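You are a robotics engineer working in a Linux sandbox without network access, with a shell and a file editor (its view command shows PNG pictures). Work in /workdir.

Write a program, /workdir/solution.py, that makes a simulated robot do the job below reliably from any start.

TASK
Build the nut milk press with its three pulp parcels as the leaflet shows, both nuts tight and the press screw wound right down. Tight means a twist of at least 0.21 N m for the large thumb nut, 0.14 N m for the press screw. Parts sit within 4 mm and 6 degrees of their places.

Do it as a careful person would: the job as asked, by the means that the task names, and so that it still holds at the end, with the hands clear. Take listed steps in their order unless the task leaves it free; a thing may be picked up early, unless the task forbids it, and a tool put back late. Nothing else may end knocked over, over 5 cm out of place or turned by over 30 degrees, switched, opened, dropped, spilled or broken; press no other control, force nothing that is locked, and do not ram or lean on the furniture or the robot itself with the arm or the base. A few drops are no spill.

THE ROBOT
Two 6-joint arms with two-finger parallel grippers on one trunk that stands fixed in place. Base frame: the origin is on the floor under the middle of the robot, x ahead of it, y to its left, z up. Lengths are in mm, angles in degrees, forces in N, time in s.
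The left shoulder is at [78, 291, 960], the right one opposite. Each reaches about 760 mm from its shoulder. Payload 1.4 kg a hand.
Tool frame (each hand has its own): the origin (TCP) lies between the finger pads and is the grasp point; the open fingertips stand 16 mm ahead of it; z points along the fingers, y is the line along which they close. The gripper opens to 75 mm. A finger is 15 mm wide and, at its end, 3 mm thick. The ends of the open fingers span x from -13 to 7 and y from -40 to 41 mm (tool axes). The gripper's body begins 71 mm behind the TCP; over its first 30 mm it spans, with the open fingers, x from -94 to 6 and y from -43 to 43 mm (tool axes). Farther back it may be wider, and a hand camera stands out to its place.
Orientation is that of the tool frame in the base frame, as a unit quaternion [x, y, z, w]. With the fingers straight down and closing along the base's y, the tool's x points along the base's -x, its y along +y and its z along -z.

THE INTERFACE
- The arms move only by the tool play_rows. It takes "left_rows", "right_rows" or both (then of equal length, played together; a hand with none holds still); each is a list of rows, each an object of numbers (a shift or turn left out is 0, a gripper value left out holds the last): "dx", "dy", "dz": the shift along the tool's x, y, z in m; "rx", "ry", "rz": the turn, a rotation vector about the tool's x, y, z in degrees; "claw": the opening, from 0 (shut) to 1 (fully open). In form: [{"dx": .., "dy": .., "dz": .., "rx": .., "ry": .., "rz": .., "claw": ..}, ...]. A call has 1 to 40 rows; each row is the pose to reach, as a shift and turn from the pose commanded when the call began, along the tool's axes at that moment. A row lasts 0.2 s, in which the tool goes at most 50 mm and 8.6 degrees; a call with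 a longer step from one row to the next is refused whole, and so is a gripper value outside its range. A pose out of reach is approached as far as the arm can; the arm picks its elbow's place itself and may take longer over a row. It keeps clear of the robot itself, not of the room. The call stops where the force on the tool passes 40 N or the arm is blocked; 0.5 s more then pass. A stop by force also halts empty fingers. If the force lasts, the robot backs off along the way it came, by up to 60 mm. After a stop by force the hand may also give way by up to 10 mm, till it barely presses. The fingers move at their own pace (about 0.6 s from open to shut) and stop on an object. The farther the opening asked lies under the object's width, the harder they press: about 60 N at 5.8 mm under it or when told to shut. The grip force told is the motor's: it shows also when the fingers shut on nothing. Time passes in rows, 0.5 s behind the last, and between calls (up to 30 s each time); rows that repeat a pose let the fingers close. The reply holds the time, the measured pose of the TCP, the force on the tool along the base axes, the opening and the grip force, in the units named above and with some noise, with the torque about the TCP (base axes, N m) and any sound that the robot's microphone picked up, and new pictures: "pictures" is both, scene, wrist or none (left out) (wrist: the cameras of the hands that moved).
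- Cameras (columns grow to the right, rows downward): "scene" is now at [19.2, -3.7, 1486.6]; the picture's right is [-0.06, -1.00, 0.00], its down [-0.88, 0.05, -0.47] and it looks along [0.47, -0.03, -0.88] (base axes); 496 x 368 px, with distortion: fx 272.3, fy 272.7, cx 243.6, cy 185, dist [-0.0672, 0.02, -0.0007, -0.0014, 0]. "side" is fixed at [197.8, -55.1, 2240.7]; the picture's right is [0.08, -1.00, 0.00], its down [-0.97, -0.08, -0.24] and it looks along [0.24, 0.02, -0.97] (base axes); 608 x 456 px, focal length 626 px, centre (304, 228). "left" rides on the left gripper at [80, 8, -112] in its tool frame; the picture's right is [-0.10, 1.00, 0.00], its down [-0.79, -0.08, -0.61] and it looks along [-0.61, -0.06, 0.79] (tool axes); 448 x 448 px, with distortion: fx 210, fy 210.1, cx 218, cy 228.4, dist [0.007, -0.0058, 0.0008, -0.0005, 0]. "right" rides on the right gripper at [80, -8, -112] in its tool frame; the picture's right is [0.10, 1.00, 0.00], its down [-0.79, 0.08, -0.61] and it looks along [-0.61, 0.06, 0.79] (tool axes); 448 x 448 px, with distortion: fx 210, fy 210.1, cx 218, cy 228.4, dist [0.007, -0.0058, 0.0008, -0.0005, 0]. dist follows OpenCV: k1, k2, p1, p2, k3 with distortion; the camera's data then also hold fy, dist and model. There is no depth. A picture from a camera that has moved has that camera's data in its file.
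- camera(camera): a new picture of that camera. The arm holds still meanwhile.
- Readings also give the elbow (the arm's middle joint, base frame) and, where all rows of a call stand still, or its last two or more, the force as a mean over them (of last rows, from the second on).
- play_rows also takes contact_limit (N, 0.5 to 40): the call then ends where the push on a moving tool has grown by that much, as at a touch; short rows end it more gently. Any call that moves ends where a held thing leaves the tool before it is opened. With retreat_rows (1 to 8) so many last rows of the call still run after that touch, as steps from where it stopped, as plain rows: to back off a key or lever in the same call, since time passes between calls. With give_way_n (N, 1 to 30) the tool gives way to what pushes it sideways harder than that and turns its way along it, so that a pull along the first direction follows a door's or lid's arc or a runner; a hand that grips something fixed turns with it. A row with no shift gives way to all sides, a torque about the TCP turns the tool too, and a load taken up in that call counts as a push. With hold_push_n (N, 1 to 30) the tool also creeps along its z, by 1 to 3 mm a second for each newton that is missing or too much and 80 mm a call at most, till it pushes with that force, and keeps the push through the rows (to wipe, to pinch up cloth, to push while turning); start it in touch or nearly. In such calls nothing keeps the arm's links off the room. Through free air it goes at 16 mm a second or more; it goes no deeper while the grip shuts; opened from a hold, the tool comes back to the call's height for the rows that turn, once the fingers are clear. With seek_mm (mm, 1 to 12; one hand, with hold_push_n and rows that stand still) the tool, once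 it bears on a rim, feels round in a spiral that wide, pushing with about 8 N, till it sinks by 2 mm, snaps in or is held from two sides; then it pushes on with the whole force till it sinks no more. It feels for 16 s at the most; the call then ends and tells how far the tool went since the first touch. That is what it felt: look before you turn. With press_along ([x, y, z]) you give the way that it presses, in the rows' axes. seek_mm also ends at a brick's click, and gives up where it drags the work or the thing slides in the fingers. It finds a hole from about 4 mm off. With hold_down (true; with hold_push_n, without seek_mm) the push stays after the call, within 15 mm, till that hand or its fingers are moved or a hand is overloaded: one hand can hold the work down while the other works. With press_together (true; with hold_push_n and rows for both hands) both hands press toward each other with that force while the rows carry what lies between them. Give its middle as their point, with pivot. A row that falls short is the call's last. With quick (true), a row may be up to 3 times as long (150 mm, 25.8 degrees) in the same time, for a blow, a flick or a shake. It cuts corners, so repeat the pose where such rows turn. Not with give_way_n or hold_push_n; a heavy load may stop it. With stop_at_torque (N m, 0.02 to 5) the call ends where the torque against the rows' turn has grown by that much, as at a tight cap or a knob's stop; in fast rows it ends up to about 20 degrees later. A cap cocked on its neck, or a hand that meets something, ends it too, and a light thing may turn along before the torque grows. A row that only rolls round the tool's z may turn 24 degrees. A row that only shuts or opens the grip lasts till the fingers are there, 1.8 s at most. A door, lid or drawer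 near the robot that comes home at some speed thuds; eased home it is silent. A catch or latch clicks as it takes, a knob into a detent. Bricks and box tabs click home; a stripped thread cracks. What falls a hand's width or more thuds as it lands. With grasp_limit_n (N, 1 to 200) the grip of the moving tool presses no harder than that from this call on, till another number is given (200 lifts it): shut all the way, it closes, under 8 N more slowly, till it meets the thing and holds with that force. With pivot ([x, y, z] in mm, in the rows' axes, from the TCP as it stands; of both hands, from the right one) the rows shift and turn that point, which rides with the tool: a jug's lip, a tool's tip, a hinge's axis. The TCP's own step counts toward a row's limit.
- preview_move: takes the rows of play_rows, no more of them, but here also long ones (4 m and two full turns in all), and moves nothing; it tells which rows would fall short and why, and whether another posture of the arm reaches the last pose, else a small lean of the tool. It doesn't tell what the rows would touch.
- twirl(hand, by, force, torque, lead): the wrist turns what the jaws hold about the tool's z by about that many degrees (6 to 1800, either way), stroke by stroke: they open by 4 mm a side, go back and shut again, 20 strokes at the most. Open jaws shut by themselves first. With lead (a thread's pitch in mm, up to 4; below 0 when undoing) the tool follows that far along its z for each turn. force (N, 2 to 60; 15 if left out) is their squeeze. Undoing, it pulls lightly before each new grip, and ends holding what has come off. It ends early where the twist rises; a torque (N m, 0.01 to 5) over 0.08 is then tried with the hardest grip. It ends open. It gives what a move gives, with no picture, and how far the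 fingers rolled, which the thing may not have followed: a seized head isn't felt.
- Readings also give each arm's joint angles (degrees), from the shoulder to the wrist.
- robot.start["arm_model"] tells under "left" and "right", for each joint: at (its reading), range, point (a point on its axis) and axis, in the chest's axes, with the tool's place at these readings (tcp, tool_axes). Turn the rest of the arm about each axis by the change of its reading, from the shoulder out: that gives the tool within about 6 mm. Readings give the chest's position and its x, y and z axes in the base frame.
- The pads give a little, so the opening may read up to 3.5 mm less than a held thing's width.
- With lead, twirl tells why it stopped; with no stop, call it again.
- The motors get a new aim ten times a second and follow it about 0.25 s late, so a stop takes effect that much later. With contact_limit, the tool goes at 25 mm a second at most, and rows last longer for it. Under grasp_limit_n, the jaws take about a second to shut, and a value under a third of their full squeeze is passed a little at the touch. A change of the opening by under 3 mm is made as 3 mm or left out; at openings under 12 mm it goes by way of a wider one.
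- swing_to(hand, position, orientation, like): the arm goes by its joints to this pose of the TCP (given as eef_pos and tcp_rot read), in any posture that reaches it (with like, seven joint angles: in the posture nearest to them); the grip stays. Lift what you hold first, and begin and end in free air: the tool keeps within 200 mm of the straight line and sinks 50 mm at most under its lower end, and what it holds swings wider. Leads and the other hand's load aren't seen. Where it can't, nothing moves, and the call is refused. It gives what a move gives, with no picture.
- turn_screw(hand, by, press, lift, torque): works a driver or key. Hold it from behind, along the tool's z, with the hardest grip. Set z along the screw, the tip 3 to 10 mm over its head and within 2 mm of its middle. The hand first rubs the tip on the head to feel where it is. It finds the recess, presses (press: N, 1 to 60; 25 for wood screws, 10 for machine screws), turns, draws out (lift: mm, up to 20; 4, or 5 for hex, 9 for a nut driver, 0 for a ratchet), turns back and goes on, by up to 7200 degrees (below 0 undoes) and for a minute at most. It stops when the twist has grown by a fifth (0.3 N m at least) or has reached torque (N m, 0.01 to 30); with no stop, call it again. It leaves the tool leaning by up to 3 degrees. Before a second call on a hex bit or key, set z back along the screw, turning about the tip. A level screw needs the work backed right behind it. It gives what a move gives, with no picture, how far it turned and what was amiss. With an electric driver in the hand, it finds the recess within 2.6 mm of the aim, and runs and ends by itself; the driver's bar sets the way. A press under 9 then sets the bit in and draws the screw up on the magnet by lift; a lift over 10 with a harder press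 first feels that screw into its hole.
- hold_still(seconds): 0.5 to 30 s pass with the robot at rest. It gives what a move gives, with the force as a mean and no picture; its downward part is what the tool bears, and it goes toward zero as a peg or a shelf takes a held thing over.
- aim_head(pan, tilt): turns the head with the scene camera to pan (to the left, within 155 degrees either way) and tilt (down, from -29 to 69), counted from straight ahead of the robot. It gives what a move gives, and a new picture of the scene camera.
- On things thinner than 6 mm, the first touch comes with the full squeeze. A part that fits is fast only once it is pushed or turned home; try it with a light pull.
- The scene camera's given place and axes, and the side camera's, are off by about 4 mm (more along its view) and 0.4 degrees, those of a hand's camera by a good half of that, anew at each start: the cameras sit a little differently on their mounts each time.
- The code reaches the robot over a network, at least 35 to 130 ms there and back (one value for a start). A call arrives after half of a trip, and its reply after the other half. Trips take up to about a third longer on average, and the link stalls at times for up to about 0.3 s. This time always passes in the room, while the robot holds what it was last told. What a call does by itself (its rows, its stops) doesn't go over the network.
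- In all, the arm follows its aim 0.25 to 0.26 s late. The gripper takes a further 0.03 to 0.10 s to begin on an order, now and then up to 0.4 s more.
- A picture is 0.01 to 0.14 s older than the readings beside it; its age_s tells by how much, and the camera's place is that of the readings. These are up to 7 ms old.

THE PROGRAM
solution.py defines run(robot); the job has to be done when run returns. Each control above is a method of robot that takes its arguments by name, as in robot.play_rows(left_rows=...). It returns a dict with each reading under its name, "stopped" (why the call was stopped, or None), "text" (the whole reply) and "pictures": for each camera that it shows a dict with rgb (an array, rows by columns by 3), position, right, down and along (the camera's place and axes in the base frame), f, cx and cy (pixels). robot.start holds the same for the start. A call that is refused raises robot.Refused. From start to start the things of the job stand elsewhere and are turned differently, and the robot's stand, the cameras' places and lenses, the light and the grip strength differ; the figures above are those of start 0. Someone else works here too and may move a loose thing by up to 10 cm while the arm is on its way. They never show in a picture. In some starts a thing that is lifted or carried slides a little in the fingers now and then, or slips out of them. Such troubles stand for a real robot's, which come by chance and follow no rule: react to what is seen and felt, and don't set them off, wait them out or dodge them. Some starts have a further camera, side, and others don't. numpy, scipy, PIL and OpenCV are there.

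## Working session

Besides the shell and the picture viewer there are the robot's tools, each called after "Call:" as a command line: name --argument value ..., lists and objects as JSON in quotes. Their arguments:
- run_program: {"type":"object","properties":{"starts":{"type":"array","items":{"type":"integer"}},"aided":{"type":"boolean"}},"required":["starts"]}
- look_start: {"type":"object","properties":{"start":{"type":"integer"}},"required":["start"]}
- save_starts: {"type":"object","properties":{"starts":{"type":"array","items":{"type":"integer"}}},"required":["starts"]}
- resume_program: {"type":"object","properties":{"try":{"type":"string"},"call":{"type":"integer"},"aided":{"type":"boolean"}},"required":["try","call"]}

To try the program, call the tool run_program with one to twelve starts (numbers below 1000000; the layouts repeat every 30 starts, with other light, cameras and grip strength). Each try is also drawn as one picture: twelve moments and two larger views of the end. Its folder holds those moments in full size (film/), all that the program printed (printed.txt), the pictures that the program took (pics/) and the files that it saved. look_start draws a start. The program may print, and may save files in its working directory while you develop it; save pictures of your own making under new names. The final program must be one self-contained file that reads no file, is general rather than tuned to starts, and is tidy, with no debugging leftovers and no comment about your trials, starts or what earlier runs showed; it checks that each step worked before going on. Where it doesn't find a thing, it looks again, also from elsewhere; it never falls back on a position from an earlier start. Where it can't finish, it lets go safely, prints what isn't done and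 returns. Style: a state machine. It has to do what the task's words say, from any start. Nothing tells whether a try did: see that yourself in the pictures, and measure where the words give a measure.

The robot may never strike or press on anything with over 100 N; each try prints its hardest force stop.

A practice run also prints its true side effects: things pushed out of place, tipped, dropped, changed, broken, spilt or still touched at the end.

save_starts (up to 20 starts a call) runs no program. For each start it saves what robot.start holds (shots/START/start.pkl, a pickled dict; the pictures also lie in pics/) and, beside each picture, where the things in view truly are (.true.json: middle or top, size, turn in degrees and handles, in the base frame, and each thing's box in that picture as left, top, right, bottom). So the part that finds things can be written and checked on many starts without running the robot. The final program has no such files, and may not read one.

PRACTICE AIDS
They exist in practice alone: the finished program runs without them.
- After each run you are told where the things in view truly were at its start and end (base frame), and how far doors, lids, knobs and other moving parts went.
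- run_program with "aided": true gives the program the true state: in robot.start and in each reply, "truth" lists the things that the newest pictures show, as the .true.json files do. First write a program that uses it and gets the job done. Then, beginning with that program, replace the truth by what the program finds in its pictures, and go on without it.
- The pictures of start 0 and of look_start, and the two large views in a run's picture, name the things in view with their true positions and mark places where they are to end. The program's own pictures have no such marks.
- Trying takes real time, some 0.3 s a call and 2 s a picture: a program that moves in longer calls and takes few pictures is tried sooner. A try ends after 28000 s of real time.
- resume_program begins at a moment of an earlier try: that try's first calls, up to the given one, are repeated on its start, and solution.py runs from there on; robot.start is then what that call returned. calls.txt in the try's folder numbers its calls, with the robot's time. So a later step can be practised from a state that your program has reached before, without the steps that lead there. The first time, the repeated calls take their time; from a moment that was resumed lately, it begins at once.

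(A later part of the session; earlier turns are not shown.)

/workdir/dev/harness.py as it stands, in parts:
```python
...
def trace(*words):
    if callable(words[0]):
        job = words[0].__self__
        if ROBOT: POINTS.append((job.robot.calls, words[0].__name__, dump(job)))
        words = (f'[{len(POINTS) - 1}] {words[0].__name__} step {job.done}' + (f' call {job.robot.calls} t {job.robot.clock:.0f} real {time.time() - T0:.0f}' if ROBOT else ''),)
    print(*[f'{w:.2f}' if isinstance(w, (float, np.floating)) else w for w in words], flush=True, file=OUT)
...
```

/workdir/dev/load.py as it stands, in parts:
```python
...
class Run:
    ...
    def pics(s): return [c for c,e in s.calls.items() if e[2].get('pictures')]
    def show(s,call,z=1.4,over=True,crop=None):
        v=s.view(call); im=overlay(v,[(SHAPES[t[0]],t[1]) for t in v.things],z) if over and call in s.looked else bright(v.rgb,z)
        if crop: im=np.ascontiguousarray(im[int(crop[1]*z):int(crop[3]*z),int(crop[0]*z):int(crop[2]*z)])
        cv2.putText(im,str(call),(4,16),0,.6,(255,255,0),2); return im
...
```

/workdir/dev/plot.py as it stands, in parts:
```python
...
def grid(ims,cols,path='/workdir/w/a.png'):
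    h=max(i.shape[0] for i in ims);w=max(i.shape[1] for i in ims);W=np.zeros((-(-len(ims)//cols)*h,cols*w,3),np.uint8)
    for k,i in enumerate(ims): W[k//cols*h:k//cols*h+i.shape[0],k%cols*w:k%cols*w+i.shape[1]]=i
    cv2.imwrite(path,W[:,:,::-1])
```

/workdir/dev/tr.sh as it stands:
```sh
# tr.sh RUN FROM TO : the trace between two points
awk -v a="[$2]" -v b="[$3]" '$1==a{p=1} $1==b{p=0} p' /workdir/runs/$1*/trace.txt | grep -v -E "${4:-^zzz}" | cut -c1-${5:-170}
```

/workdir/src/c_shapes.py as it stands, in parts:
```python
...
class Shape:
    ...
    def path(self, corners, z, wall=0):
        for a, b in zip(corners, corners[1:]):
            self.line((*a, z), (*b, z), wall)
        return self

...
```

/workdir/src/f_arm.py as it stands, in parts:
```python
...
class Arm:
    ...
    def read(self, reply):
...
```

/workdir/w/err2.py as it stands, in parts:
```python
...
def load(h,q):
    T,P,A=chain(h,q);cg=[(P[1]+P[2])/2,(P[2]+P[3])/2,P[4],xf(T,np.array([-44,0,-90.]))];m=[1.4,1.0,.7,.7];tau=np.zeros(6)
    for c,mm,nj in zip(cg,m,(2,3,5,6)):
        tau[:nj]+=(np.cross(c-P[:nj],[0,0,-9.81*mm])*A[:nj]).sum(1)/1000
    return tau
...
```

```bash
cd /workdir && cp -r src w/src_023 && cat dev/sits.py && export OMP_NUM_THREADS=1 OPENBLAS_NUM_THREADS=1 && python dev/sits.py 023 | cut -c1-220; ls runs/023_start114 runs/023_start114/film; grep -E "^\[" runs/023_start114/trace.txt | tail -1;  grep -E "^\[" runs/023_start125/trace.txt | tail -1
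```

```text
exec(open('/workdir/dev/load.py').read())
import re
steps=leaflet(); rows={}
for d in sorted(glob.glob(f'/workdir/runs/{sys.argv[1]}_*')):
    r=Run(d.split('/')[-1]); lines=open(d+'/trace.txt').read().split('\n')
    for i,l in enumerate(lines):
        m=re.match(r'\[(\d+)\] check step (\d+) call (\d+)',l)
        if m and int(m[2])<14:
            rest=[x for x in lines[i+1:i+9] if '~' not in x]; lie=next((x for x in rest if 'lies' in x),''); c=int(m[3])+2
            rows.setdefault(int(m[2]),[]).append(f"{d[-3:]} {c:4d} {'BAD' if any(x.startswith('Trouble') for x in rest[:rest.index(lie)+2]) else '   '} {lie[8:]:42s} true {np.round(true_on_seat(r,c,steps[int(m[2])]),1)}")
for k in sorted(rows):
    if len(sys.argv)<3 or str(k) in sys.argv[2:]: print(steps[k].kind); print('\n'.join(rows[k]))
cup
114  201     0.75 0.58 [ 0.2 -0.6] let go [ 0.3 -1.4  0.8] true [ 0.7 -0.4  0.   0.   0. ]
115  262     0.77 0.64 [ 0.4 -0.4] let go [ 0.2 -1.2  0.4] true [1.  0.1 0.  0.  0. ]
116  444     0.76 0.65 [ 0.1 -0.9] let go [ 0.1 -1.6  0.7] true [-0.1 -0.3  0.   0.   0. ]
117  296     0.80 0.74 [0.1 1.6] let go [0.1 2.  1. ]   true [0.5 1.6 0.  0.  0. ]
118  257     0.73 0.62 [-0.1 -0.7] let go [-0.2 -1.7  0.6] true [-0.2 -0.3  0.   0.   0. ]
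119  283     0.77 0.66 [ 0.4 -0.8] let go [ 0.4 -1.4  0.6] true [ 0.8 -1.3  0.   0.   0. ]
120  237     0.79 0.64 [-0.1 -0.7] let go [-0.1 -1.4  0.8] true [-0.6 -0.6  0.   0.   0. ]
121  231     0.76 0.66 [-0.  -0.6] let go [ 0.  -1.5  0.6] true [-0.   0.1  0.   0.   0. ]
122  214     0.73 0.57 [-0.1 -0.8] let go [-0.3 -1.6  0.6] true [-0.7 -0.8  0.   0.   0. ]
123  257     0.80 0.68 [ 0.2 -0.7] let go [ 0.4 -1.6  0.8] true [ 0.9 -1.2  0.   0.   0. ]
124  203     0.75 0.64 [ 0.4 -0.2] let go [ 0.4 -1.5  0.9] true [ 0.8 -0.8  0.   0.   0. ]
125  263     0.73 0.64 [ 0.4 -0.2] let go [ 0.1 -1.6  0.8] true [1.1 0.5 0.  0.  0. ]
sieve
114  272     0.82 0.71 [ 0.6 -1.6] let go [ 0.6 -1.8  0.4] true [ 0.6 -1.4  0.   0.   0. ]
115  331     0.83 0.79 [ 0.2 -1.4] let go [ 0.2 -1.6  0.4] true [ 0.8 -0.8  0.   0.   0. ]
116  480     0.83 0.78 [-0.6 -1.4] let go [-0.6 -1.5  0.3] true [-0.3 -1.3  0.   0.   0. ]
117  330     0.83 0.77 [0.5 2.8] let go [0.6 3.  0.6]   true [0.7 2.6 0.  0.  0. ]
118  291     0.84 0.79 [-0.1 -1.3] let go [-0.1 -1.5  0.4] true [-0.3 -1.3  0.   0.   0. ]
119  327     0.82 0.75 [ 0.6 -1.9] let go [ 0.6 -2.3  0.6] true [ 0.5 -2.2  0.   0.   0. ]
120  272     0.83 0.73 [ 0.6 -0.7] let go [ 0.6 -0.9  0.3] true [ 0.4 -0.7  0.   0.   0. ]
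121  269     0.83 0.79 [ 0.1 -1.6] let go [ 0.  -1.9  0.3] true [ 0.3 -2.1  0.   0.   0. ]
122  248     0.80 0.74 [-0.5 -0.8] let go [-0.5 -1.   0.2] true [-0.7 -0.8  0.   0.   0. ]
123  290     0.81 0.75 [-0.2 -2.1] let go [-0.3 -2.5  0.8] true [-0.1 -3.2  0.   0.   0. ]
124  243     0.81 0.73 [-0.3 -1.4] let go [-0.3 -2.   0.9] true [ 0.2 -2.8  0.   0.   0. ]
125  296     0.82 0.77 [ 0.2 -1.4] let go [ 0.1 -1.8  0.5] true [ 0.5 -1.4  0.   0.   0. ]
pan
114  337     0.76 0.56 [ 0.1 -0. ] let go [ 0.3  0.9 -0.8] true [-0.7 -1.   0.   1.   0. ]
115  398     0.79 0.64 [ 0.  -0.1] let go [ 0.2  0.5 -1. ] true [ 0.3 -1.8  0.   0.   0. ]
116  548     0.80 0.61 [-0.5  0.1] let go [-0.4  0.9 -0.9] true [ 0.1 -1.8  0.   0.   0. ]
117  463     0.80 0.72 [-0.8  1.7] let go [-0.7  0.5 -1.3] true [-0.1  0.2  0.   0.   0. ]
119  387     0.81 0.63 [-0.1  0.8] let go [-0.1  1.4 -1. ] true [-0.  -1.8  0.   0.   0. ]
120  338     0.77 0.57 [-0.  -0.3] let go [ 0.4  0.6 -0.9] true [-0.  -1.9  0.   0.   0. ]
121  333     0.82 0.67 [ 0.  -0.3] let go [ 0.3  0.7 -1.3] true [-0.8 -1.5  0.   1.   0. ]
122  283     0.77 0.54 [0.2 0.8] let go [ 0.   1.5 -0.8] true [ 0.2 -1.9  0.   0.   0. ]
123  354     0.80 0.67 [ 0.5 -0.1] let go [ 0.5  0.6 -0.9] true [-0.2 -2.   0.   1.   0. ]
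124  302     0.80 0.61 [0.3 0.3] let go [ 0.3  0.9 -1. ] true [-0.  -1.8  0.   1.   0. ]
125  357     0.80 0.64 [-0.2 -0.1] let go [-0.3  0.8 -1.3] true [-0.4 -1.5  0.   0.   0. ]
short rack
114  411     0.85 0.78 [ 0.5 -2.5] let go [ 0.7 -2.5  0.6] true [-0.3 -2.9  0.   0.   0. ]
115  474     0.86 0.81 [ 0.5 -2.5] let go [ 0.6 -2.5  0.2] true [ 0.8 -3.3  0.   0.   0. ]
116  623     0.84 0.76 [-0.4 -0.5] let go [-0.1 -0.5  1. ] true [-0.  -1.1  0.   0.   0. ]
117  580     0.86 0.83 [0.  0.5] let go [ 0.   0.4 -0.1] true [0.4 0.4 0.  0.  0. ]
119  452     0.86 0.80 [3.  0.1] let go [2.1 0.1 0.1]   true [ 2.7 -0.8  0.   0.   0. ]
120  394     0.84 0.79 [ 0.3 -2.7] let go [ 0.3 -2.7 -0.4] true [ 0.1 -2.8  0.   0.   0. ]
121  391     0.85 0.77 [0.  0.3] let go [0.3 0.3 0.8]   true [-0.7  0.5  0.   1.   0. ]
122  397     0.85 0.79 [-0.3  0.3] let go [-0.1  0.3  0.7] true [-1.1 -0.3  0.   1.   0. ]
123  413     0.85 0.79 [ 0.8 -1.9] let go [ 1.  -1.9  0.6] true [ 0.4 -3.   0.   0.   0. ]
124  361     0.86 0.81 [ 0.4 -2.6] let go [ 0.5 -2.6  0.2] true [-0.1 -3.   0.   1.   0. ]
125  430     0.86 0.79 [-0.5 -2.4] let go [-0.3 -2.5  0.6] true [-0.2 -2.7  0.   0.   0. ]
parcel
114  474     0.72 0.57 [1.9 0.8] let go [ 1.3  0.7 -0.5] true [ 2.  -0.1  0.   0.   0. ]
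115  503     0.84 0.77 [2.1 0.3] let go [ 1.6  0.4 -1.1] true [ 2.6 -0.7  0.   0.   0. ]
116  658 BAD 0.74 0.63 [2.2 3. ] let go [ 1.2  3.  -1.3] true [3.2 3.2 0.  1.  0. ]
116  693     0.82 0.70 [0.6 0.8] let go [0.3 0.7 0.2]   true [ 1.5  0.6  0.  -1.   0. ]
117  640     0.86 0.81 [-2.4 -0.5] let go [-2.1 -0.7 -0.5] true [-1.7 -0.2  0.  -1.   0. ]
119  518     0.85 0.77 [2.6 0.1] let go [ 2.1  0.1 -0.4] true [ 3.6 -1.1  0.   0.   0. ]
120  451     0.84 0.73 [0.4 0.3] let go [-0.   0.5 -0.9] true [ 0.4  0.2  0.  -1.   0. ]
121  445     0.82 0.75 [1.6 0.9] let go [ 1.2  1.  -0.8] true [1.5 0.8 0.  0.  0. ]
122  426     0.77 0.62 [0.6 0.3] let go [-0.3  0.5 -1.5] true [ 1.1 -0.2  0.  -1.   0. ]
123  475     0.76 0.68 [0.  1.5] let go [-0.5  1.5 -0.7] true [-0.5  1.   0.   0.   0. ]
124  392     0.84 0.75 [0.6 0.4] let go [ 0.2  0.4 -0.7] true [ 0.7 -0.1  0.   0.   0. ]
125  466     0.80 0.77 [1.1 0.1] let go [ 0.8  0.2 -0.4] true [ 1.7 -0.2  0.   0.   0. ]
rack
114  519     0.83 0.77 [0.4 0.4] let go [0.4 0.4 0.1]   true [-1.   0.1  0.   0.   0. ]
115  547     0.85 0.79 [0.8 0.1] let go [0.8 0.1 0. ]   true [ 0.7 -0.1  0.   0.   0. ]
116  747     0.85 0.78 [ 1.  -0.1] let go [ 1.1 -0.1  0.5] true [ 1.2 -0.4  0.   0.   0. ]
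117  688     0.85 0.78 [-0.2  0.4] let go [-0.2  0.4  0.8] true [-0.7 -0.4  0.   0.   0. ]
119  561     0.85 0.81 [0. 0.] let go [0.  0.  0.2]     true [-0.3 -0.1  0.   0.   0. ]
120  505     0.84 0.78 [ 0.3 -0.3] let go [ 0.3 -0.3  0. ] true [-0.7 -0.7  0.   0.   0. ]
121  491     0.84 0.78 [ 0.2 -0.5] let go [ 0.2 -0.5  0.3] true [-0.  -0.8  0.   0.   0. ]
122  476     0.85 0.80 [ 0.4 -0.3] let go [ 0.4 -0.3 -0.4] true [ 0.2 -0.7  0.   0.   0. ]
123  524     0.84 0.80 [-0.1 -0.7] let go [-0.1 -0.7  0.4] true [-0.5 -2.   0.   0.   0. ]
124  439     0.85 0.80 [ 1.  -0.1] let go [ 1.  -0.2  0.6] true [ 0.4 -1.1  0.   0.   0. ]
125  509     0.85 0.81 [-0.9 -0.2] let go [-0.9 -0.2  0.3] true [-0.5 -0.5  0.   1.   0. ]
parcel
114  573 BAD 0.78 0.65 [ 3.7 -1.2] let go [ 2.7 -1.  -1.7] true [ 2.9 -1.1  0.   1.   0. ]
114  608     0.82 0.74 [-1.1  0.1] let go [-0.8  0.  -0.8] true [-1.   0.1  0.   0.   0. ]
115  599     0.81 0.71 [ 0.4 -1. ] let go [-0.1 -1.  -1.2] true [ 0.4 -1.1  0.   0.   0. ]
116  779     0.80 0.69 [-0.  -0.1] let go [ 0.4 -0.1  0.7] true [ 0.2 -0.1  0.  -1.   0. ]
117  755     0.85 0.82 [0.1 0.3] let go [0.1 0.3 0.1]   true [0.4 0.4 0.  0.  0. ]
119  626     0.80 0.67 [-0.1 -0.2] let go [ 0.3 -0.2  0.6] true [ 0.7 -0.4  0.   0.   0. ]
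120  563     0.79 0.67 [-1.8  0.1] let go [-1.8  0.  -0.2] true [-2.7 -0.5  0.   0.   0. ]
121  547     0.83 0.78 [-1.6 -0.2] let go [-1.2 -0.3 -0.8] true [-2.  -0.2  0.   0.   0. ]
122  509     0.74 0.57 [ 0.8 -0.8] let go [-0.4 -0.9 -2.1] true [ 0.7 -1.6  0.   0.   0. ]
123  583     0.82 0.71 [ 0.1 -0.9] let go [ 0.8 -0.7  1. ] true [ 0.5 -1.   0.   0.   0. ]
124  493     0.81 0.70 [ 0.6 -1.2] let go [ 0.7 -1.1  0.1] true [ 0.2 -2.   0.   0.   0. ]
125  565     0.82 0.73 [-1.6 -0.7] let go [-1.1 -0.7 -0.9] true [-1.8 -1.1  0.   0.   0. ]
rack
114  659     0.83 0.77 [-0.5  0.1] let go [0.8 0.1 0.6] true [-0.   0.1  0.   0.   0. ]
115  644     0.86 0.83 [-0.5  0. ] let go [-1.7 -0.  -0.1] true [-0.2  0.2  0.   0.   0. ]
116  857     0.86 0.81 [-0.1  0.1] let go [1.2 0.1 0.7] true [ 1.2 -0.4  0.   0.   0. ]
117  799     0.86 0.79 [-1.7 -0. ] let go [-0.9 -0.1  0.8] true [ -0.7  -0.4   0.    0.  180. ]
119  674     0.85 0.81 [-0.8 -0.3] let go [-0.5 -0.3 -0. ] true [-0.3 -0.1  0.   0.   0. ]
120  611     0.85 0.77 [ 0.2 -0.1] let go [-0.4 -0.1  0.8] true [-0.7 -0.7  0.   0.   0. ]
121  614     0.85 0.81 [-0.  -0.1] let go [ 0.  -0.1  0.3] true [-0.7  0.5  0.   0.   0. ]
122  558     0.86 0.81 [-0.1 -0.5] let go [-1.5 -0.5  0.6] true [-1.1 -0.3  0.   0.   0. ]
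123  634     0.86 0.82 [-0.4 -0.1] let go [-0.1 -0.1  0.4] true [-0.5 -1.   0.   0.   0. ]
124  540     0.85 0.78 [-0.2  0.1] let go [1.5 0.1 0.7] true [ 0.4 -1.1  0.   0.   0. ]
125  615     0.86 0.81 [ 0.2 -0.4] let go [-0.2 -0.4  0.5] true [-0.5 -0.5  0.   0.   0. ]
parcel
114  716     0.80 0.72 [-0.3 -0.1] let go [-0.5 -0.  -0.5] true [-1.   0.1  0.   0.   0. ]
115  700     0.81 0.72 [ 1.1 -0.3] let go [ 1.1 -0.2 -0.2] true [ 1.7 -0.4  0.   0.   0. ]
116  923     0.79 0.68 [-0.8  0.4] let go [-1.2  0.4 -0.8] true [ 0.2 -0.1  0.   0.   0. ]
117  855     0.87 0.84 [-0.  -0.1] let go [ 0.  -0.1  0. ] true [ 0.2 -0.5  0.   0.   0. ]
119  736     0.83 0.75 [ 1.3 -0.9] let go [ 1.2 -0.9 -0.3] true [ 1.7 -0.6  0.  -1.   0. ]
120  667     0.81 0.70 [-0.9 -0.6] let go [-5.1 -0.3  0.4] true [-0.7 -0.7  0.   0.   0. ]
121  669     0.86 0.83 [-0.7 -0. ] let go [-0.7 -0.  -0.2] true [-2.  -0.2  0.   0.   0. ]
122  592 BAD 0.74 0.59 [ 3.9 -0.6] let go [ 1.3 -0.6 -1.8] true [ 3.8 -1.1  0.   0.   0. ]
123  692     0.82 0.68 [ 0.6 -0.6] let go [ 1.2 -0.5  0.9] true [ 0.5 -2.   0.   0.   0. ]
124  600     0.80 0.69 [ 0.2 -0.5] let go [ 0.5 -0.5  0.5] true [ 0.4 -1.1  0.   0.   0. ]
125  672     0.86 0.83 [-0.3  0.3] let go [-0.3  0.3 -0.1] true [-0.2  0.5  0.   0.   0. ]
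board
114  789     0.77 0.60 [-0.2 -0.4] let go [ 0.2 -0.5  0.7] true [-1.1 -0.9  0.   0.   0. ]
115  780     0.79 0.66 [-1.9 -0.2] let go [ 0.4 -0.3  2.2] true [ 0.7 -0.1  0.   0.   0. ]
116 1008     0.79 0.60 [-1.4 -0.6] let go [-0.4 -0.6  1.9] true [-0.  -1.1  0.   0.   0. ]
117  930     0.80 0.68 [-1.2  0.4] let go [0.5 0.5 0.8] true [0.4 0.4 0.  0.  0. ]
119  812     0.77 0.67 [-1.  -0.2] let go [ 1.3 -0.2  1.2] true [ 0.5 -1.3  0.   0.   0. ]
120  758     0.74 0.63 [ 2.  -0.8] let go [-0.8 -0.8  0.6] true [ 0.3 -0.8  0.   0.   0. ]
121  717     0.78 0.63 [-0.5 -0.5] let go [-0.6 -0.5  0.6] true [-1.  -0.5  0.   1.   0. ]
122  667     0.80 0.62 [ 0.8 -0.5] let go [ 1.2 -0.5  0.4] true [ 0.2 -0.7  0.   0.   0. ]
123  760     0.78 0.67 [-2.4 -0. ] let go [ 0.  -0.1  1.5] true [-0.5 -1.   0.   0.   0. ]
124  670     0.77 0.66 [-1.1 -0.1] let go [ 0.6 -0.2  1.2] true [-0.5 -0.8  0.   0.   0. ]
125  745     0.73 0.62 [ 2.4 -0.3] let go [ 0.2 -0.2  1.3] true [ 0.4 -0.8  0.   0.   0. ]
block
114  824     0.80 0.65 [ 0.4 -0.8] let go [ 0.4  0.1 -1.3] true [-0.1 -0.9  0.5  0.   0. ]
115  813     0.85 0.78 [ 0.2 -0.6] let go [ 0.2 -0.1 -0.8] true [ 0.4 -1.1  0.5  0.   0. ]
116 1045     0.84 0.75 [ 0.1 -2. ] let go [ 0.2 -1.2 -1.1] true [-0.3 -2.   0.5  0.   0. ]
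117  962     0.85 0.79 [-0.   0.9] let go [-0.1  0.3 -0.8] true [0.4 0.4 0.5 0.  0. ]
119  841     0.84 0.73 [ 0.1 -1.6] let go [ 0.2 -0.6 -1.3] true [ 0.2 -2.3  0.5  0.   0. ]
120  791     0.80 0.65 [-0.5 -0.9] let go [-0.5 -1.1 -0.4] true [-0.8 -1.7  0.5  0.   0. ]
121  774     0.83 0.72 [ 0.5 -1.2] let go [ 0.6 -0.5 -1. ] true [-0.  -0.8  0.5  0.   0. ]
122  699     0.83 0.69 [-0.2 -2.1] let go [-0.2 -1.6 -1.3] true [-0.2 -2.1  0.5  0.   0. ]
123  796     0.79 0.61 [ 0.3 -1.2] let go [ 0.4 -1.2 -0.2] true [-0.5 -2.   0.5  0.   0. ]
124  703     0.83 0.69 [ 0.1 -0.9] let go [ 0.1 -0.9 -0.8] true [-0.8 -1.8  0.5  0.   0. ]
125  775     0.83 0.73 [ 0.1 -1.2] let go [ 0.2 -0.8 -0.7] true [ 0.1 -1.8  0.5  0.   0. ]
bar
114  887     0.81 0.71 [ 0.4 -0.8] let go [ 0.2 -0.8 -0.5] true [-0.1 -0.9  0.   0.   0. ]
115  873     0.84 0.76 [-0.9 -0.2] let go [-1.  -0.2 -0.2] true [ 0.7 -0.1  0.   0.   0. ]
116 1117     0.85 0.79 [-1.  -0.6] let go [-1.  -0.7 -0.1] true [-1.  -0.8  0.   0.   0. ]
117 1017     0.85 0.78 [-0.7  0.7] let go [-0.7  0.6  0.2] true [-0.5  0.6  0.   0.   0. ]
119  884     0.84 0.77 [-0.  -0.3] let go [-0.1 -0.2 -0.3] true [ 0.7 -0.4  0.   0.   0. ]
120  853     0.79 0.70 [-0.3 -0.4] let go [-0.8 -0.4  0.1] true [-0.8 -1.7  0.   0.   0. ]
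121  837     0.85 0.78 [ 0.4 -0.8] let go [ 0.3 -0.8  0.3] true [-0.  -0.8  0.   0.   0. ]
122  735     0.82 0.74 [ 1.3 -0.6] let go [ 1.4 -0.7  0.7] true [ 0.7 -1.6  0.   0.   0. ]
123  845     0.82 0.72 [-0.5 -0.3] let go [-0.7 -0.3 -0.3] true [ 0.5 -1.   0.   0.   0. ]
124  748     0.83 0.77 [-0.3 -0. ] let go [-0.2 -0.   0.1] true [ 0.4 -1.1  0.   0.   0. ]
125  834     0.84 0.77 [ 0.4 -0.1] let go [ 0.3 -0.1  0.2] true [ 0.4 -0.8  0.   0.   0. ]
collar
114  925     0.81 0.70 [ 0.8 -0.2] let go [ 0.5 -0.  -0.9] true [-0.4 -2.1  0.   0.   0. ]
115  913     0.85 0.79 [ 0.7 -1.2] let go [ 0.6 -1.1 -0.4] true [ 0.6 -1.4  0.   0.   0. ]
116 1154     0.84 0.75 [ 1.2 -0.4] let go [ 1.  -0.3 -0.5] true [ 0.7 -1.2  0.   0.   0. ]
117 1060     0.85 0.79 [0.5 0.5] let go [ 0.3  0.5 -0.4] true [ 0.6 -0.1  0.   0.   0. ]
119  920     0.78 0.63 [-0.3 -1.7] let go [-0.9  0.9 -2.2] true [ 0.7 -0.9  0.   0.   0. ]
120  895     0.81 0.67 [-0.3  0.3] let go [-0.5  1.2 -1.1] true [-0.4 -0.9  0.   0.   0. ]
121  874     0.81 0.74 [-0.5 -0.4] let go [-0.6 -0.4  0.1] true [-0.5 -1.3  0.   0.   0. ]
122  772     0.83 0.76 [ 0.1 -0.1] let go [-0.1 -0.2  0.2] true [-0.3 -0.5  0.   0.   0. ]
123  904     0.84 0.78 [-0.1 -0.8] let go [ 0.  -0.6 -0.4] true [-0.6 -2.3  0.   0.   0. ]
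124  786     0.80 0.69 [-0.4 -0.6] let go [-0.5 -0.1 -0.6] true [-0.6 -2.1  0.   0.   0. ]
125  871     0.85 0.79 [ 0.8 -0.4] let go [ 0.7 -0.4 -0.3] true [ 0.7 -0.9  0.   0.   0. ]
collar
114  989     0.79 0.67 [ 0.3 -0.2] let go [ 0.1  0.  -0.7] true [-0.8  0.4  0.   0.   0. ]
115  949     0.84 0.78 [ 0.3 -0.8] let go [ 0.2 -0.6 -0.4] true [ 0.3 -0.8  0.   0.   0. ]
116 1191     0.78 0.62 [ 0.  -0.2] let go [ 3.1  7.5 -0.8] true [ 0.5 -0.3  0.   0.   0. ]
117 1128     0.82 0.73 [0.6 0.4] let go [ 0.6  0.2 -0.3] true [0.3 1.  0.  0.  0. ]
119  984     0.78 0.66 [ 0.4 -0.1] let go [ 0.3 -0.  -0.1] true [ 0.2 -1.7  0.   0.   0. ]
120  956     0.81 0.68 [-0.1 -0. ] let go [-0.3  0.4 -0.9] true [-0.9 -0.5  0.   0.   0. ]
121  910     0.85 0.76 [0.3 0.1] let go [ 0.2 -0.   0.3] true [-0.6  0.   0.   0.   0. ]
122  805     0.75 0.63 [-0.4 -0.9] let go [ 0.9  2.4 -2.5] true [-0.1 -1.4  0.   0.   0. ]
123  999     0.83 0.73 [ 0.3 -0.3] let go [ 0.3  0.  -0.8] true [-0.5 -0.7  0.   0.   0. ]
124  846     0.82 0.71 [-0.  -0.3] let go [ 0.7  1.4 -2.1] true [-0.7 -0.5  0.   0.   0. ]
125  904     0.84 0.70 [ 0.5 -0.3] let go [ 0.2 -0.  -0.9] true [-0.8 -0.4  0.   0.   0. ]
runs/023_start114:
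calls.txt
film
film.png
log.pkl
pics
printed.txt
solution.py
trace.txt

runs/023_start114/film:
00_0s.png
01_75s.png
02_162s.png
03_311s.png
04_560s.png
05_734s.png
06_967s.png
07_1231s.png
08_1690s.png
09_1980s.png
10_2313s.png
11_2679s.png
[137] finish step 17 call 1618 t 2674 real 3920
[175] give_up step 15 call 3525 t 5816 real 10178
```

View /workdir/runs/023_start114/film.png

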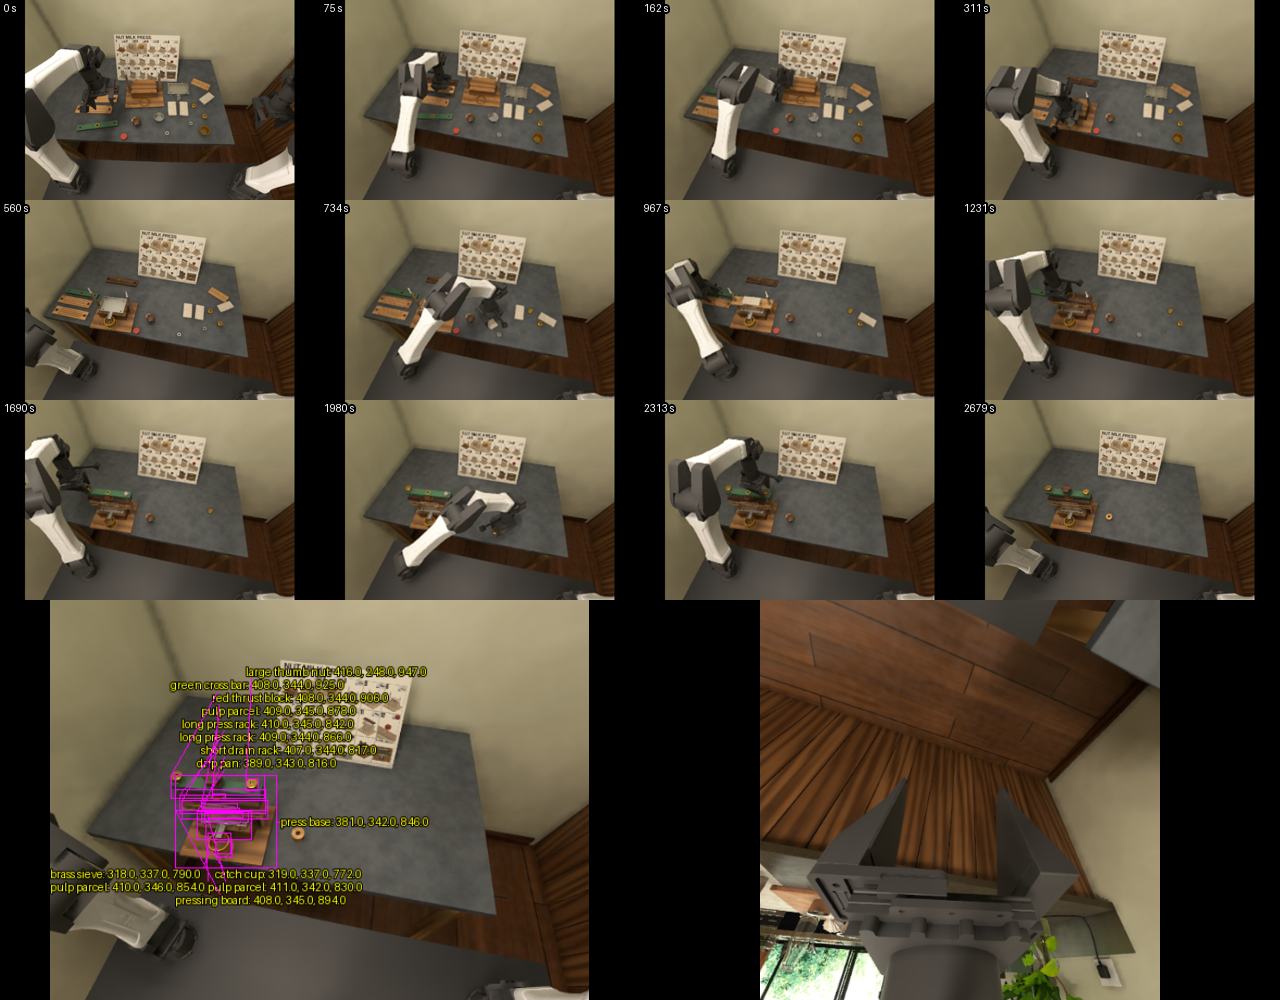

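```bash
cd /workdir && export OMP_NUM_THREADS=1 OPENBLAS_NUM_THREADS=1 && python - <<'E'
import json,glob
for s in range(30):
    for f in glob.glob(f'/workdir/shots/{s}/pics/*.true.json'):
        for t in json.load(open(f))['things']:
            if t.get('tilt',0)>1: print(s,f[-20:],t['name'],t['tilt'])
exec(open('/workdir/dev/load.py').read())
r=Run('023_start117'); last=None
for c in sorted(r.calls):
    rep=r.calls[c][2]
    if 'truth' in rep and rep.get('pictures'):
        now=sorted((t['centre'],t['tilt']) for t in rep['truth'] if t['name']=='long press rack')
        k=[x[1]>90 for x in now]
        if any(k)!=last and len(now)==2: print(c,now); last=any(k)
print([t for t in r.log[0][2]['truth'] if 'long' in t['name']])
E
```

```text
5 [([487.0, 477.0, 744.0], 0), ([579.0, 424.0, 744.0], 0)]
485 [([336.0, 723.0, 744.0], 180), ([403.0, 654.0, 744.0], 0)]
[{'name': 'long press rack', 'centre': [487.0, 477.0, 744.0], 'size': [226.0, 56.0, 8.0], 'yaw': -89.0, 'tilt': 0, 'foot_top_z': [740.0, 748.0]}, {'name': 'long press rack', 'centre': [579.0, 424.0, 744.0], 'size': [226.0, 56.0, 8.0], 'yaw': -89.0, 'tilt': 0, 'foot_top_z': [740.0, 748.0]}]
```

```bash
cd /workdir && grep -n -E "^\[|Trouble" runs/023_start125/trace.txt | awk -F: '$1>0' | grep -A14 "step 15" | head -24 | cut -c1-150; echo; bash dev/tr.sh 023_start125 95 101 | head -70
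```

```text
697:[95] fetch step 15 call 1113 t 1745 real 2503
709:[96] fetch step 15 call 1139 t 1781 real 2535
719:[97] fit step 15 call 1153 t 1806 real 2556
721:Trouble: the left arm was stopped: stopped in row 5 (left hand): the held thing left the tool; the commanded pose is now the measured one
722:[98] recover step 15 call 1154 t 1808 real 2558
723:[99] search step 15 call 1161 t 1820 real 2567
725:[100] fetch step 15 call 1161 t 1820 real 2567
735:[101] fit step 15 call 1172 t 1837 real 2583
746:[102] wind step 15 call 1202 t 1872 real 2629
751:[103] wind step 15 call 1216 t 1895 real 2667
756:[104] wind step 15 call 1226 t 1919 real 2708
761:[105] wind step 15 call 1236 t 1944 real 2756
766:[106] wind step 15 call 1246 t 1968 real 2799
771:[107] tighten step 15 call 1256 t 1994 real 2840
798:[108] tighten step 15 call 1290 t 2051 real 2971
825:[109] tighten step 15 call 1322 t 2105 real 3051
852:[110] tighten step 15 call 1354 t 2159 real 3129
879:[111] tighten step 15 call 1386 t 2214 real 3225
906:[112] tighten step 15 call 1418 t 2269 real 3332
933:[113] tighten step 15 call 1450 t 2323 real 3501
960:[114] tighten step 15 call 1482 t 2378 real 3664
987:[115] tighten step 15 call 1514 t 2433 real 3802
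1014:[116] tighten step 15 call 1546 t 2488 real 3889
1041:[117] tighten step 15 call 1578 t 2542 real 3997

[95] fetch step 15 call 1113 t 1745 real 2503
   fetch nut best 2.83 plan None
   shift nut right 6.20 tilt 0 0 0 [ 315.4 -232.7] -0.00 [298. -56.] 45.00
   confirm nut 0.86 False 0.00
     trim [4.8 2.6 1.3] 1.29
     trim [3.5 1.4] 1.39
   at grasp [ 0.2 -1.1  0.8 -0.1 -0.2 -0.2]
   closed 29.10 28.60
     held 0.84 0.75 0.83 0.76 [-0.7  0.1  1.1  0.   0.1  0. ]
   lifted 0.83 [-0.  -0.1 -0.5 -0.1  0.6  0. ] z 35.12
     held 0.83 0.75 0.85 0.77 [-0.5 -0.1  0.8 -1.9 -0.3  0. ]
   put [-2.3 -0.4 -0.9 -0.   0.2  0. ]
[96] fetch step 15 call 1139 t 1781 real 2535
   fetch nut best 2.82 plan 3.20
   take tilt 0 0 0 [296.  -58.1] -59.96
   confirm nut 0.86 False 0.00
     trim [1.8] 1.76
     trim [2. 4. 2. 1.] 1.00
   at grasp [-0.8  0.3 -0.5  0.2 -0.2  0. ]
   closed 28.60 30.60
     held 0.85 0.79 0.85 0.80 [-0.1 -0.   0.4  0.1 -0.9  0. ]
   lifted 0.85 [ 0.2 -0.1  0.2  0.  -0.4 -0. ] z 34.29
[97] fit step 15 call 1153 t 1806 real 2556
     ~ 1154 {'stopped in row 5 (left hand)': 'the held thing left the tool; the commanded pose is now the measured one'}
Trouble: the left arm was stopped: stopped in row 5 (left hand): the held thing left the tool; the commanded pose is now the measured one
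[98] recover step 15 call 1154 t 1808 real 2558
[99] search step 15 call 1161 t 1820 real 2567
   missing []
[100] fetch step 15 call 1161 t 1820 real 2567
   fetch nut best 14.81 plan 18.30
   take tilt 0 0 0 [344.1 -40.4] -52.09
   confirm nut 0.81 False 0.00
     trim [2.] 1.99
     trim [1.7 1.4] 1.38
   at grasp [-1.1  0.3  0.8  0.3  0.   0.1]
   closed 28.60 28.00
     held 0.79 0.64 0.82 0.72 [-1.7  0.   3.4  1.7 -2.   0. ]
   lifted 0.82 [ 2.1 -0.7 -4.9 -2.1 -1.9 -0. ] z 28.41
```

```bash
cd /workdir && export OMP_NUM_THREADS=1 OPENBLAS_NUM_THREADS=1 && bash dev/tr.sh 023_start125 101 108 zzz 175| head -50; bash dev/tr.sh 023_start125 130 131 zzz 175| head -5; python - <<'E'
exec(open('/workdir/dev/load.py').read())
r=Run('023_start125'); pics=r.pics()
cs=[c for c in pics if 1153<=c<=1260]; print(cs)
sel=[cs[1],cs[2],cs[3],cs[4],cs[-7],cs[-6],cs[-5],cs[-1]]
grid([r.show(c,1.5,True,(110,130,330,350)) for c in sel],4)
E
```

```text
[101] fit step 15 call 1172 t 1837 real 2583
     held 0.78 0.65 0.79 0.71 [-1.5 -0.1  2.9 -0.3 -0.4 -0. ]
     held 0.81 0.70 0.82 0.72 [-0.8 -0.2  1.1 -0.5  0.4  0. ]
   hover 0.81 0.83 [ 3.2 -1.4  2.1  0.   0.6  0.3]
     align [3.4 1.7 1.5 1.5 1.3 1.1 1.3 1.2]
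     held 0.77 0.64 0.78 0.65 [-0.7 -0.1  1.2  0.5  0.2  0. ]
   hover 0.75 0.84 [-0.1 -1.6  3.2 -0.1  1.9  0.4]
     align [1.5 0.9 0.7 0.9 0.8 0.7 0.5 0.5]
   lowered [ 0.2 -0.7 -5.6  1.7  2.   0.4]
     held 0.73 0.64 0.74 0.64 [-1.4 -0.1  2.6 -0.2 -0.3 -0. ]
   seen 0.72 [ 0.6 -0.2 -5.6  1.8  2.1  0.5] proud -4.94
[102] wind step 15 call 1202 t 1872 real 2629
     turned -90.77 -90.02 False lag [-0.6  0.4 -0.  -1.3  1.3  0.7] [-0.2, -0.4, -0.4] [-0.1, 0.11, 0.05] 56.40 0.10
   lies 0.80 0.71 [ 0.2  1.3 -5.8]
     trim [11.3  3.   2.2  2.9] 0.23
     turned -90.00 89.80 False lag [-0.4 -1.4  1.  -1.1  1.   1.1] [5.7, -1.5, 1.9] [-0.01, -0.04, 0.09] 28.80 13.80
[103] wind step 15 call 1216 t 1895 real 2667
     turned 89.81 -89.65 False lag [ 0.5 -1.6  1.  -1.4 -1.  -1.1] [7.1, 0.8, 1.3] [0.1, 0.09, -0.05] 55.90 0.10
   lies 0.83 0.74 [-0.3  1.8 -5.4]
     trim [1.2] 1.16
     turned -89.66 89.87 False lag [-0.4 -1.2  0.8 -0.8  0.9  0.9] [6.8, -1.3, 2.1] [0.02, 0.07, 0.11] 28.80 16.40
[104] wind step 15 call 1226 t 1919 real 2708
     turned 89.90 -89.84 False lag [ 0.5 -1.8  1.2 -1.6 -1.  -1. ] [7.2, -0.5, 2.2] [0.08, 0.1, -0.09] 55.90 0.10
   lies 0.82 0.71 [-0.5  1.5 -5. ]
     trim [1.4] 1.43
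     turned -89.90 89.60 False lag [-0.3 -1.6  1.2 -0.9  0.6  1.3] [6.7, -1.9, 2.2] [-0.06, 0.07, 0.09] 29.00 15.80
[105] wind step 15 call 1236 t 1944 real 2756
     turned 89.59 -89.79 False lag [ 0.4 -1.7  1.  -1.4 -1.  -1.2] [6.3, 0.4, 1.9] [0.08, 0.1, -0.05] 56.00 0.10
   lies 0.81 0.67 [ 0.   0.7 -4.8]
     trim [1.2] 1.22
     turned -89.66 89.41 False lag [-0.4 -1.6  1.3 -0.7  0.8  1.4] [6.1, -1.7, 2.2] [-0.02, -0.09, 0.08] 28.80 15.30
[106] wind step 15 call 1246 t 1968 real 2799
     turned 89.41 -89.94 False lag [ 0.3 -1.8  1.2 -1.5 -1.  -1.1] [6.5, 0.5, 1.3] [0.02, 0.1, -0.11] 55.90 0.00
   lies 0.81 0.69 [-0.3  1.8 -5.5]
     trim [1.] 0.98
     turned -90.11 89.62 False lag [-0.4 -1.5  1.2 -0.6  0.9  1.2] [6.6, -1.0, 2.1] [-0.11, 0.01, 0.09] 29.00 11.50
[107] tighten step 15 call 1256 t 1994 real 2840
     turned 89.53 -59.82 False lag [ 0.5 -1.6  0.8 -1.1 -1.1 -1.1] [7.0, -0.1, 2.6] [0.09, 0.1, -0.07] 56.00 0.00
   lies 0.81 0.71 [ 0.1  1.2 -4.1]
     trim [2.3 1.9 0.4] 0.42
     turned -60.19 -54.38 False lag [-0.3  1.2 -1.1  1.   1.4  1.3] [-4.0, -1.3, -0.4] [-0.01, 0.04, 0.09] 28.40 59.80
     turned -54.38 -48.20 False lag [-0.2  1.2 -1.   1.   1.4  1.2] [-7.9, -1.9, 0.3] [-0.01, -0.1, 0.11] 28.40 59.60
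     turned -48.20 -42.49 False lag [-0.3  1.1 -1.   0.9  1.4  1.4] [-6.8, -0.5, -0.5] [-0.02, -0.06, 0.07] 28.40 59.50
     turned -42.49 -36.50 False lag [-0.3  1.1 -0.9  0.8  1.3  1.4] [-6.8, 0.0, 0.0] [-0.12, -0.02, 0.08] 28.40 59.80
     turned -36.50 -30.34 False lag [-0.5  1.2 -1.   1.   1.3  1.2] [-7.7, -0.1, 0.2] [-0.07, -0.09, 0.07] 28.40 59.90
     turned -30.34 -24.61 False lag [-0.5  1.  -0.9  0.8  1.3  1.4] [-7.4, -0.6, -1.1] [-0.02, -0.01, 0.07] 28.40 60.00
     turned -24.61 -18.52 False lag [-0.5  1.2 -1.1  1.1  1.2  1.4] [-7.2, 0.1, -0.4] [-0.11, 0.0, 0.11] 28.40 60.10
     turned -18.52 -12.30 False lag [-0.5  1.3 -1.1  1.1  1.3  1.1] [-7.3, 0.5, 1.2] [-0.1, -0.13, 0.08] 28.40 60.00
     turned -12.30 -6.21 False lag [-0.5  1.2 -1.   1.   1.2  1.1] [-7.5, 0.0, -0.3] [-0.03, -0.04, 0.1] 28.40 59.70
     turned -6.21 -0.35 False lag [-0.6  1.1 -0.9  1.1  1.2  1.1] [-6.4, 0.0, -0.6] [-0.01, -0.11, 0.07] 28.40 60.10
[130] tighten step 15 call 1997 t 3254 real 5729
     turned 78.37 -59.96 False lag [ 0.3 -1.8  1.1 -1.7 -1.  -1.6] [8.0, 0.9, 1.4] [0.06, 0.06, -0.08] 55.70 0.10
   lies 0.77 0.64 [-0.1  1.5 -5.2]
     trim [1.4] 1.37
     turned -59.93 -53.91 False lag [-0.1  1.3 -0.9  0.9  1.2  1.1] [-6.6, -1.8, 0.1] [-0.08, 0.04, 0.06] 28.30 60.00
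[1153, 1161, 1163, 1172, 1175, 1178, 1188, 1199, 1205, 1219, 1229, 1239, 1249, 1259]
```

View /workdir/w/a.png

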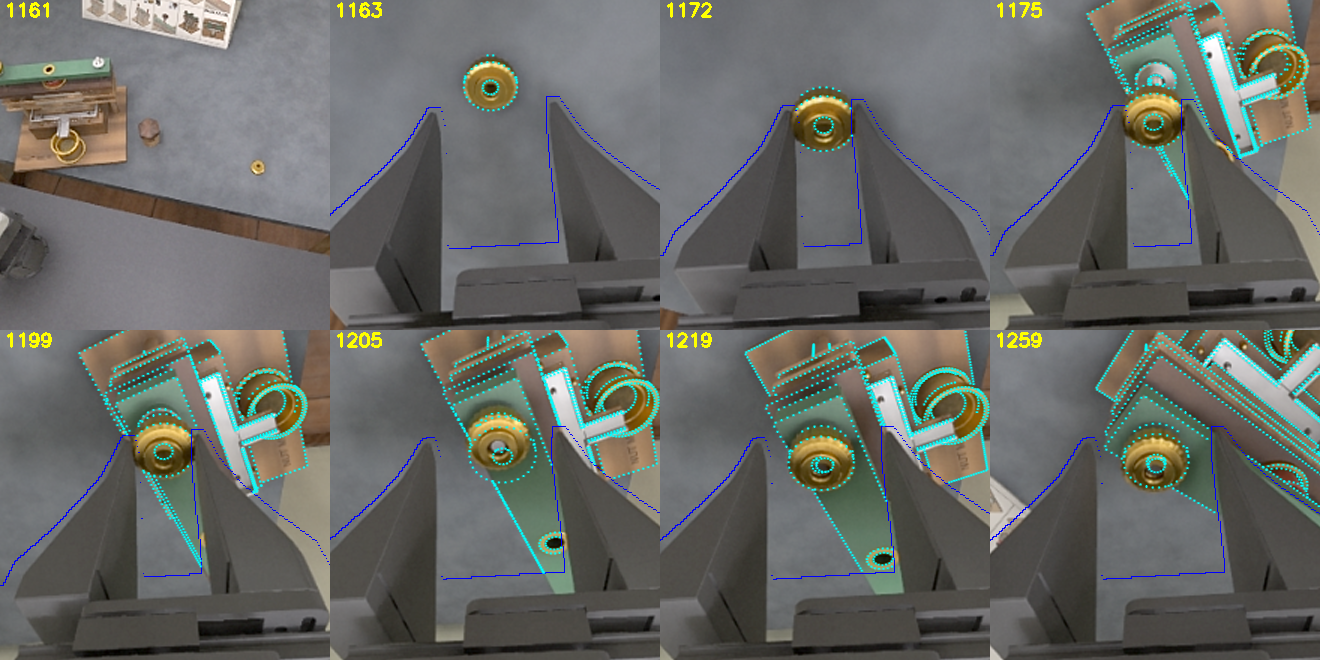

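```bash
cd /workdir && export OMP_NUM_THREADS=1 OPENBLAS_NUM_THREADS=1 && ls runs | sed 's/_start.*//' | uniq -c | tr '\n' ' '; cat > dev/drops.py <<'E'
exec(open('/workdir/dev/load.py').read())
import os
for d in sorted(sum([glob.glob(f'/workdir/runs/{a}*') for a in sys.argv[1:]],[])):
    if not os.path.exists(d+'/trace.txt') or 'left the tool' not in open(d+'/trace.txt').read(): continue
    r=Run(d.split('/')[-1]); pics=r.pics()
    for c,(name,kw,rep,_) in r.calls.items():
        if 'left the tool' in (rep.get('stopped') or ''):
            arm='left' if 'left hand' in rep['stopped'] else 'right'
            cg=max(k for k,e in r.calls.items() if k<c and 'grasp_limit_n' in e[1]); lk=[k for k in r.looked if cg<k<c]
            kind=[t[0] for t in r.looked[lk[-1]][6] if t[3]] if lk else '?'
            prev=r.calls[c-1][2]; p=np.array(rep[arm+'_eef_pos'])
            after=[k for k in pics if k>c and r.calls[k][0]=='aim_head'][:1]
            th=[(t['name'],t['centre'],t['tilt']) for k in after for t in r.calls[k][2].get('truth',[]) if t['tilt']>2 or np.hypot(*(p[:2]-t['centre'][:2]))<70]
            print(d[-12:],c,kind,'since grip',round(rep['clock']-r.calls[cg][2]['clock'],1),'calls',c-cg,rep['stopped'][11:17],'of',len(kw[arm+'_rows']),'from',prev[arm+'_eef_pos'],'at',p,th,[v for k,v in rep.items() if 'sound' in k or 'heard' in k])
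E
python dev/drops.py 017 018 019 020 021 023 2>&1 | cut -c1-330
```

```text
      1 003       1 004       2 005       1 006       2 007       1 008       1 009       1 010       1 011      12 012       3 013       3 014       4 015       3 016       4 017       5 018       1 019      12 020      12 021       2 022      12 023 /017_start40 309 ? since grip 2.5 calls 2 row 6  of 6 from [555.2, 5.8, 781.8] at [554.3   7.3 824.4] [] []
/017_start40 338 ? since grip 3.0 calls 2 row 6  of 6 from [548.8, 10.2, 780.4] at [543.3  12.4 805.3] [] []
020_start101 245 ? since grip 3.1 calls 2 row 6  of 6 from [281.8, -71.4, 772.3] at [281.1 -69.9 809.5] [] []
/020_start91 285 ? since grip 6.1 calls 4 row 5  of 5 from [301.6, 356.6, 860.0] at [302.  356.6 884.9] [] []
/020_start92 298 ? since grip 2.8 calls 2 row 4  of 6 from [291.6, 167.5, 835.7] at [293.5 167.2 871.8] [] []
/020_start94 91 ? since grip 2.9 calls 2 row 6  of 6 from [340.1, 487.3, 759.0] at [344.7 490.9 804.1] [] []
Traceback (most recent call last):
  File "/workdir/dev/drops.py", line 14, in <module>
    print(d[-12:],c,kind,'since grip',round(rep['clock']-r.calls[cg][2]['clock'],1),'calls',c-cg,rep['stopped'][11:17],'of',len(kw[arm+'_rows']),'from',prev[arm+'_eef_pos'],'at',p,th,[v for k,v in rep.items() if 'sound' in k or 'heard' in k])
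                                                                                                                                                        ~~~~^^^^^^^^^^^^^^^^
KeyError: 'left_eef_pos'
```

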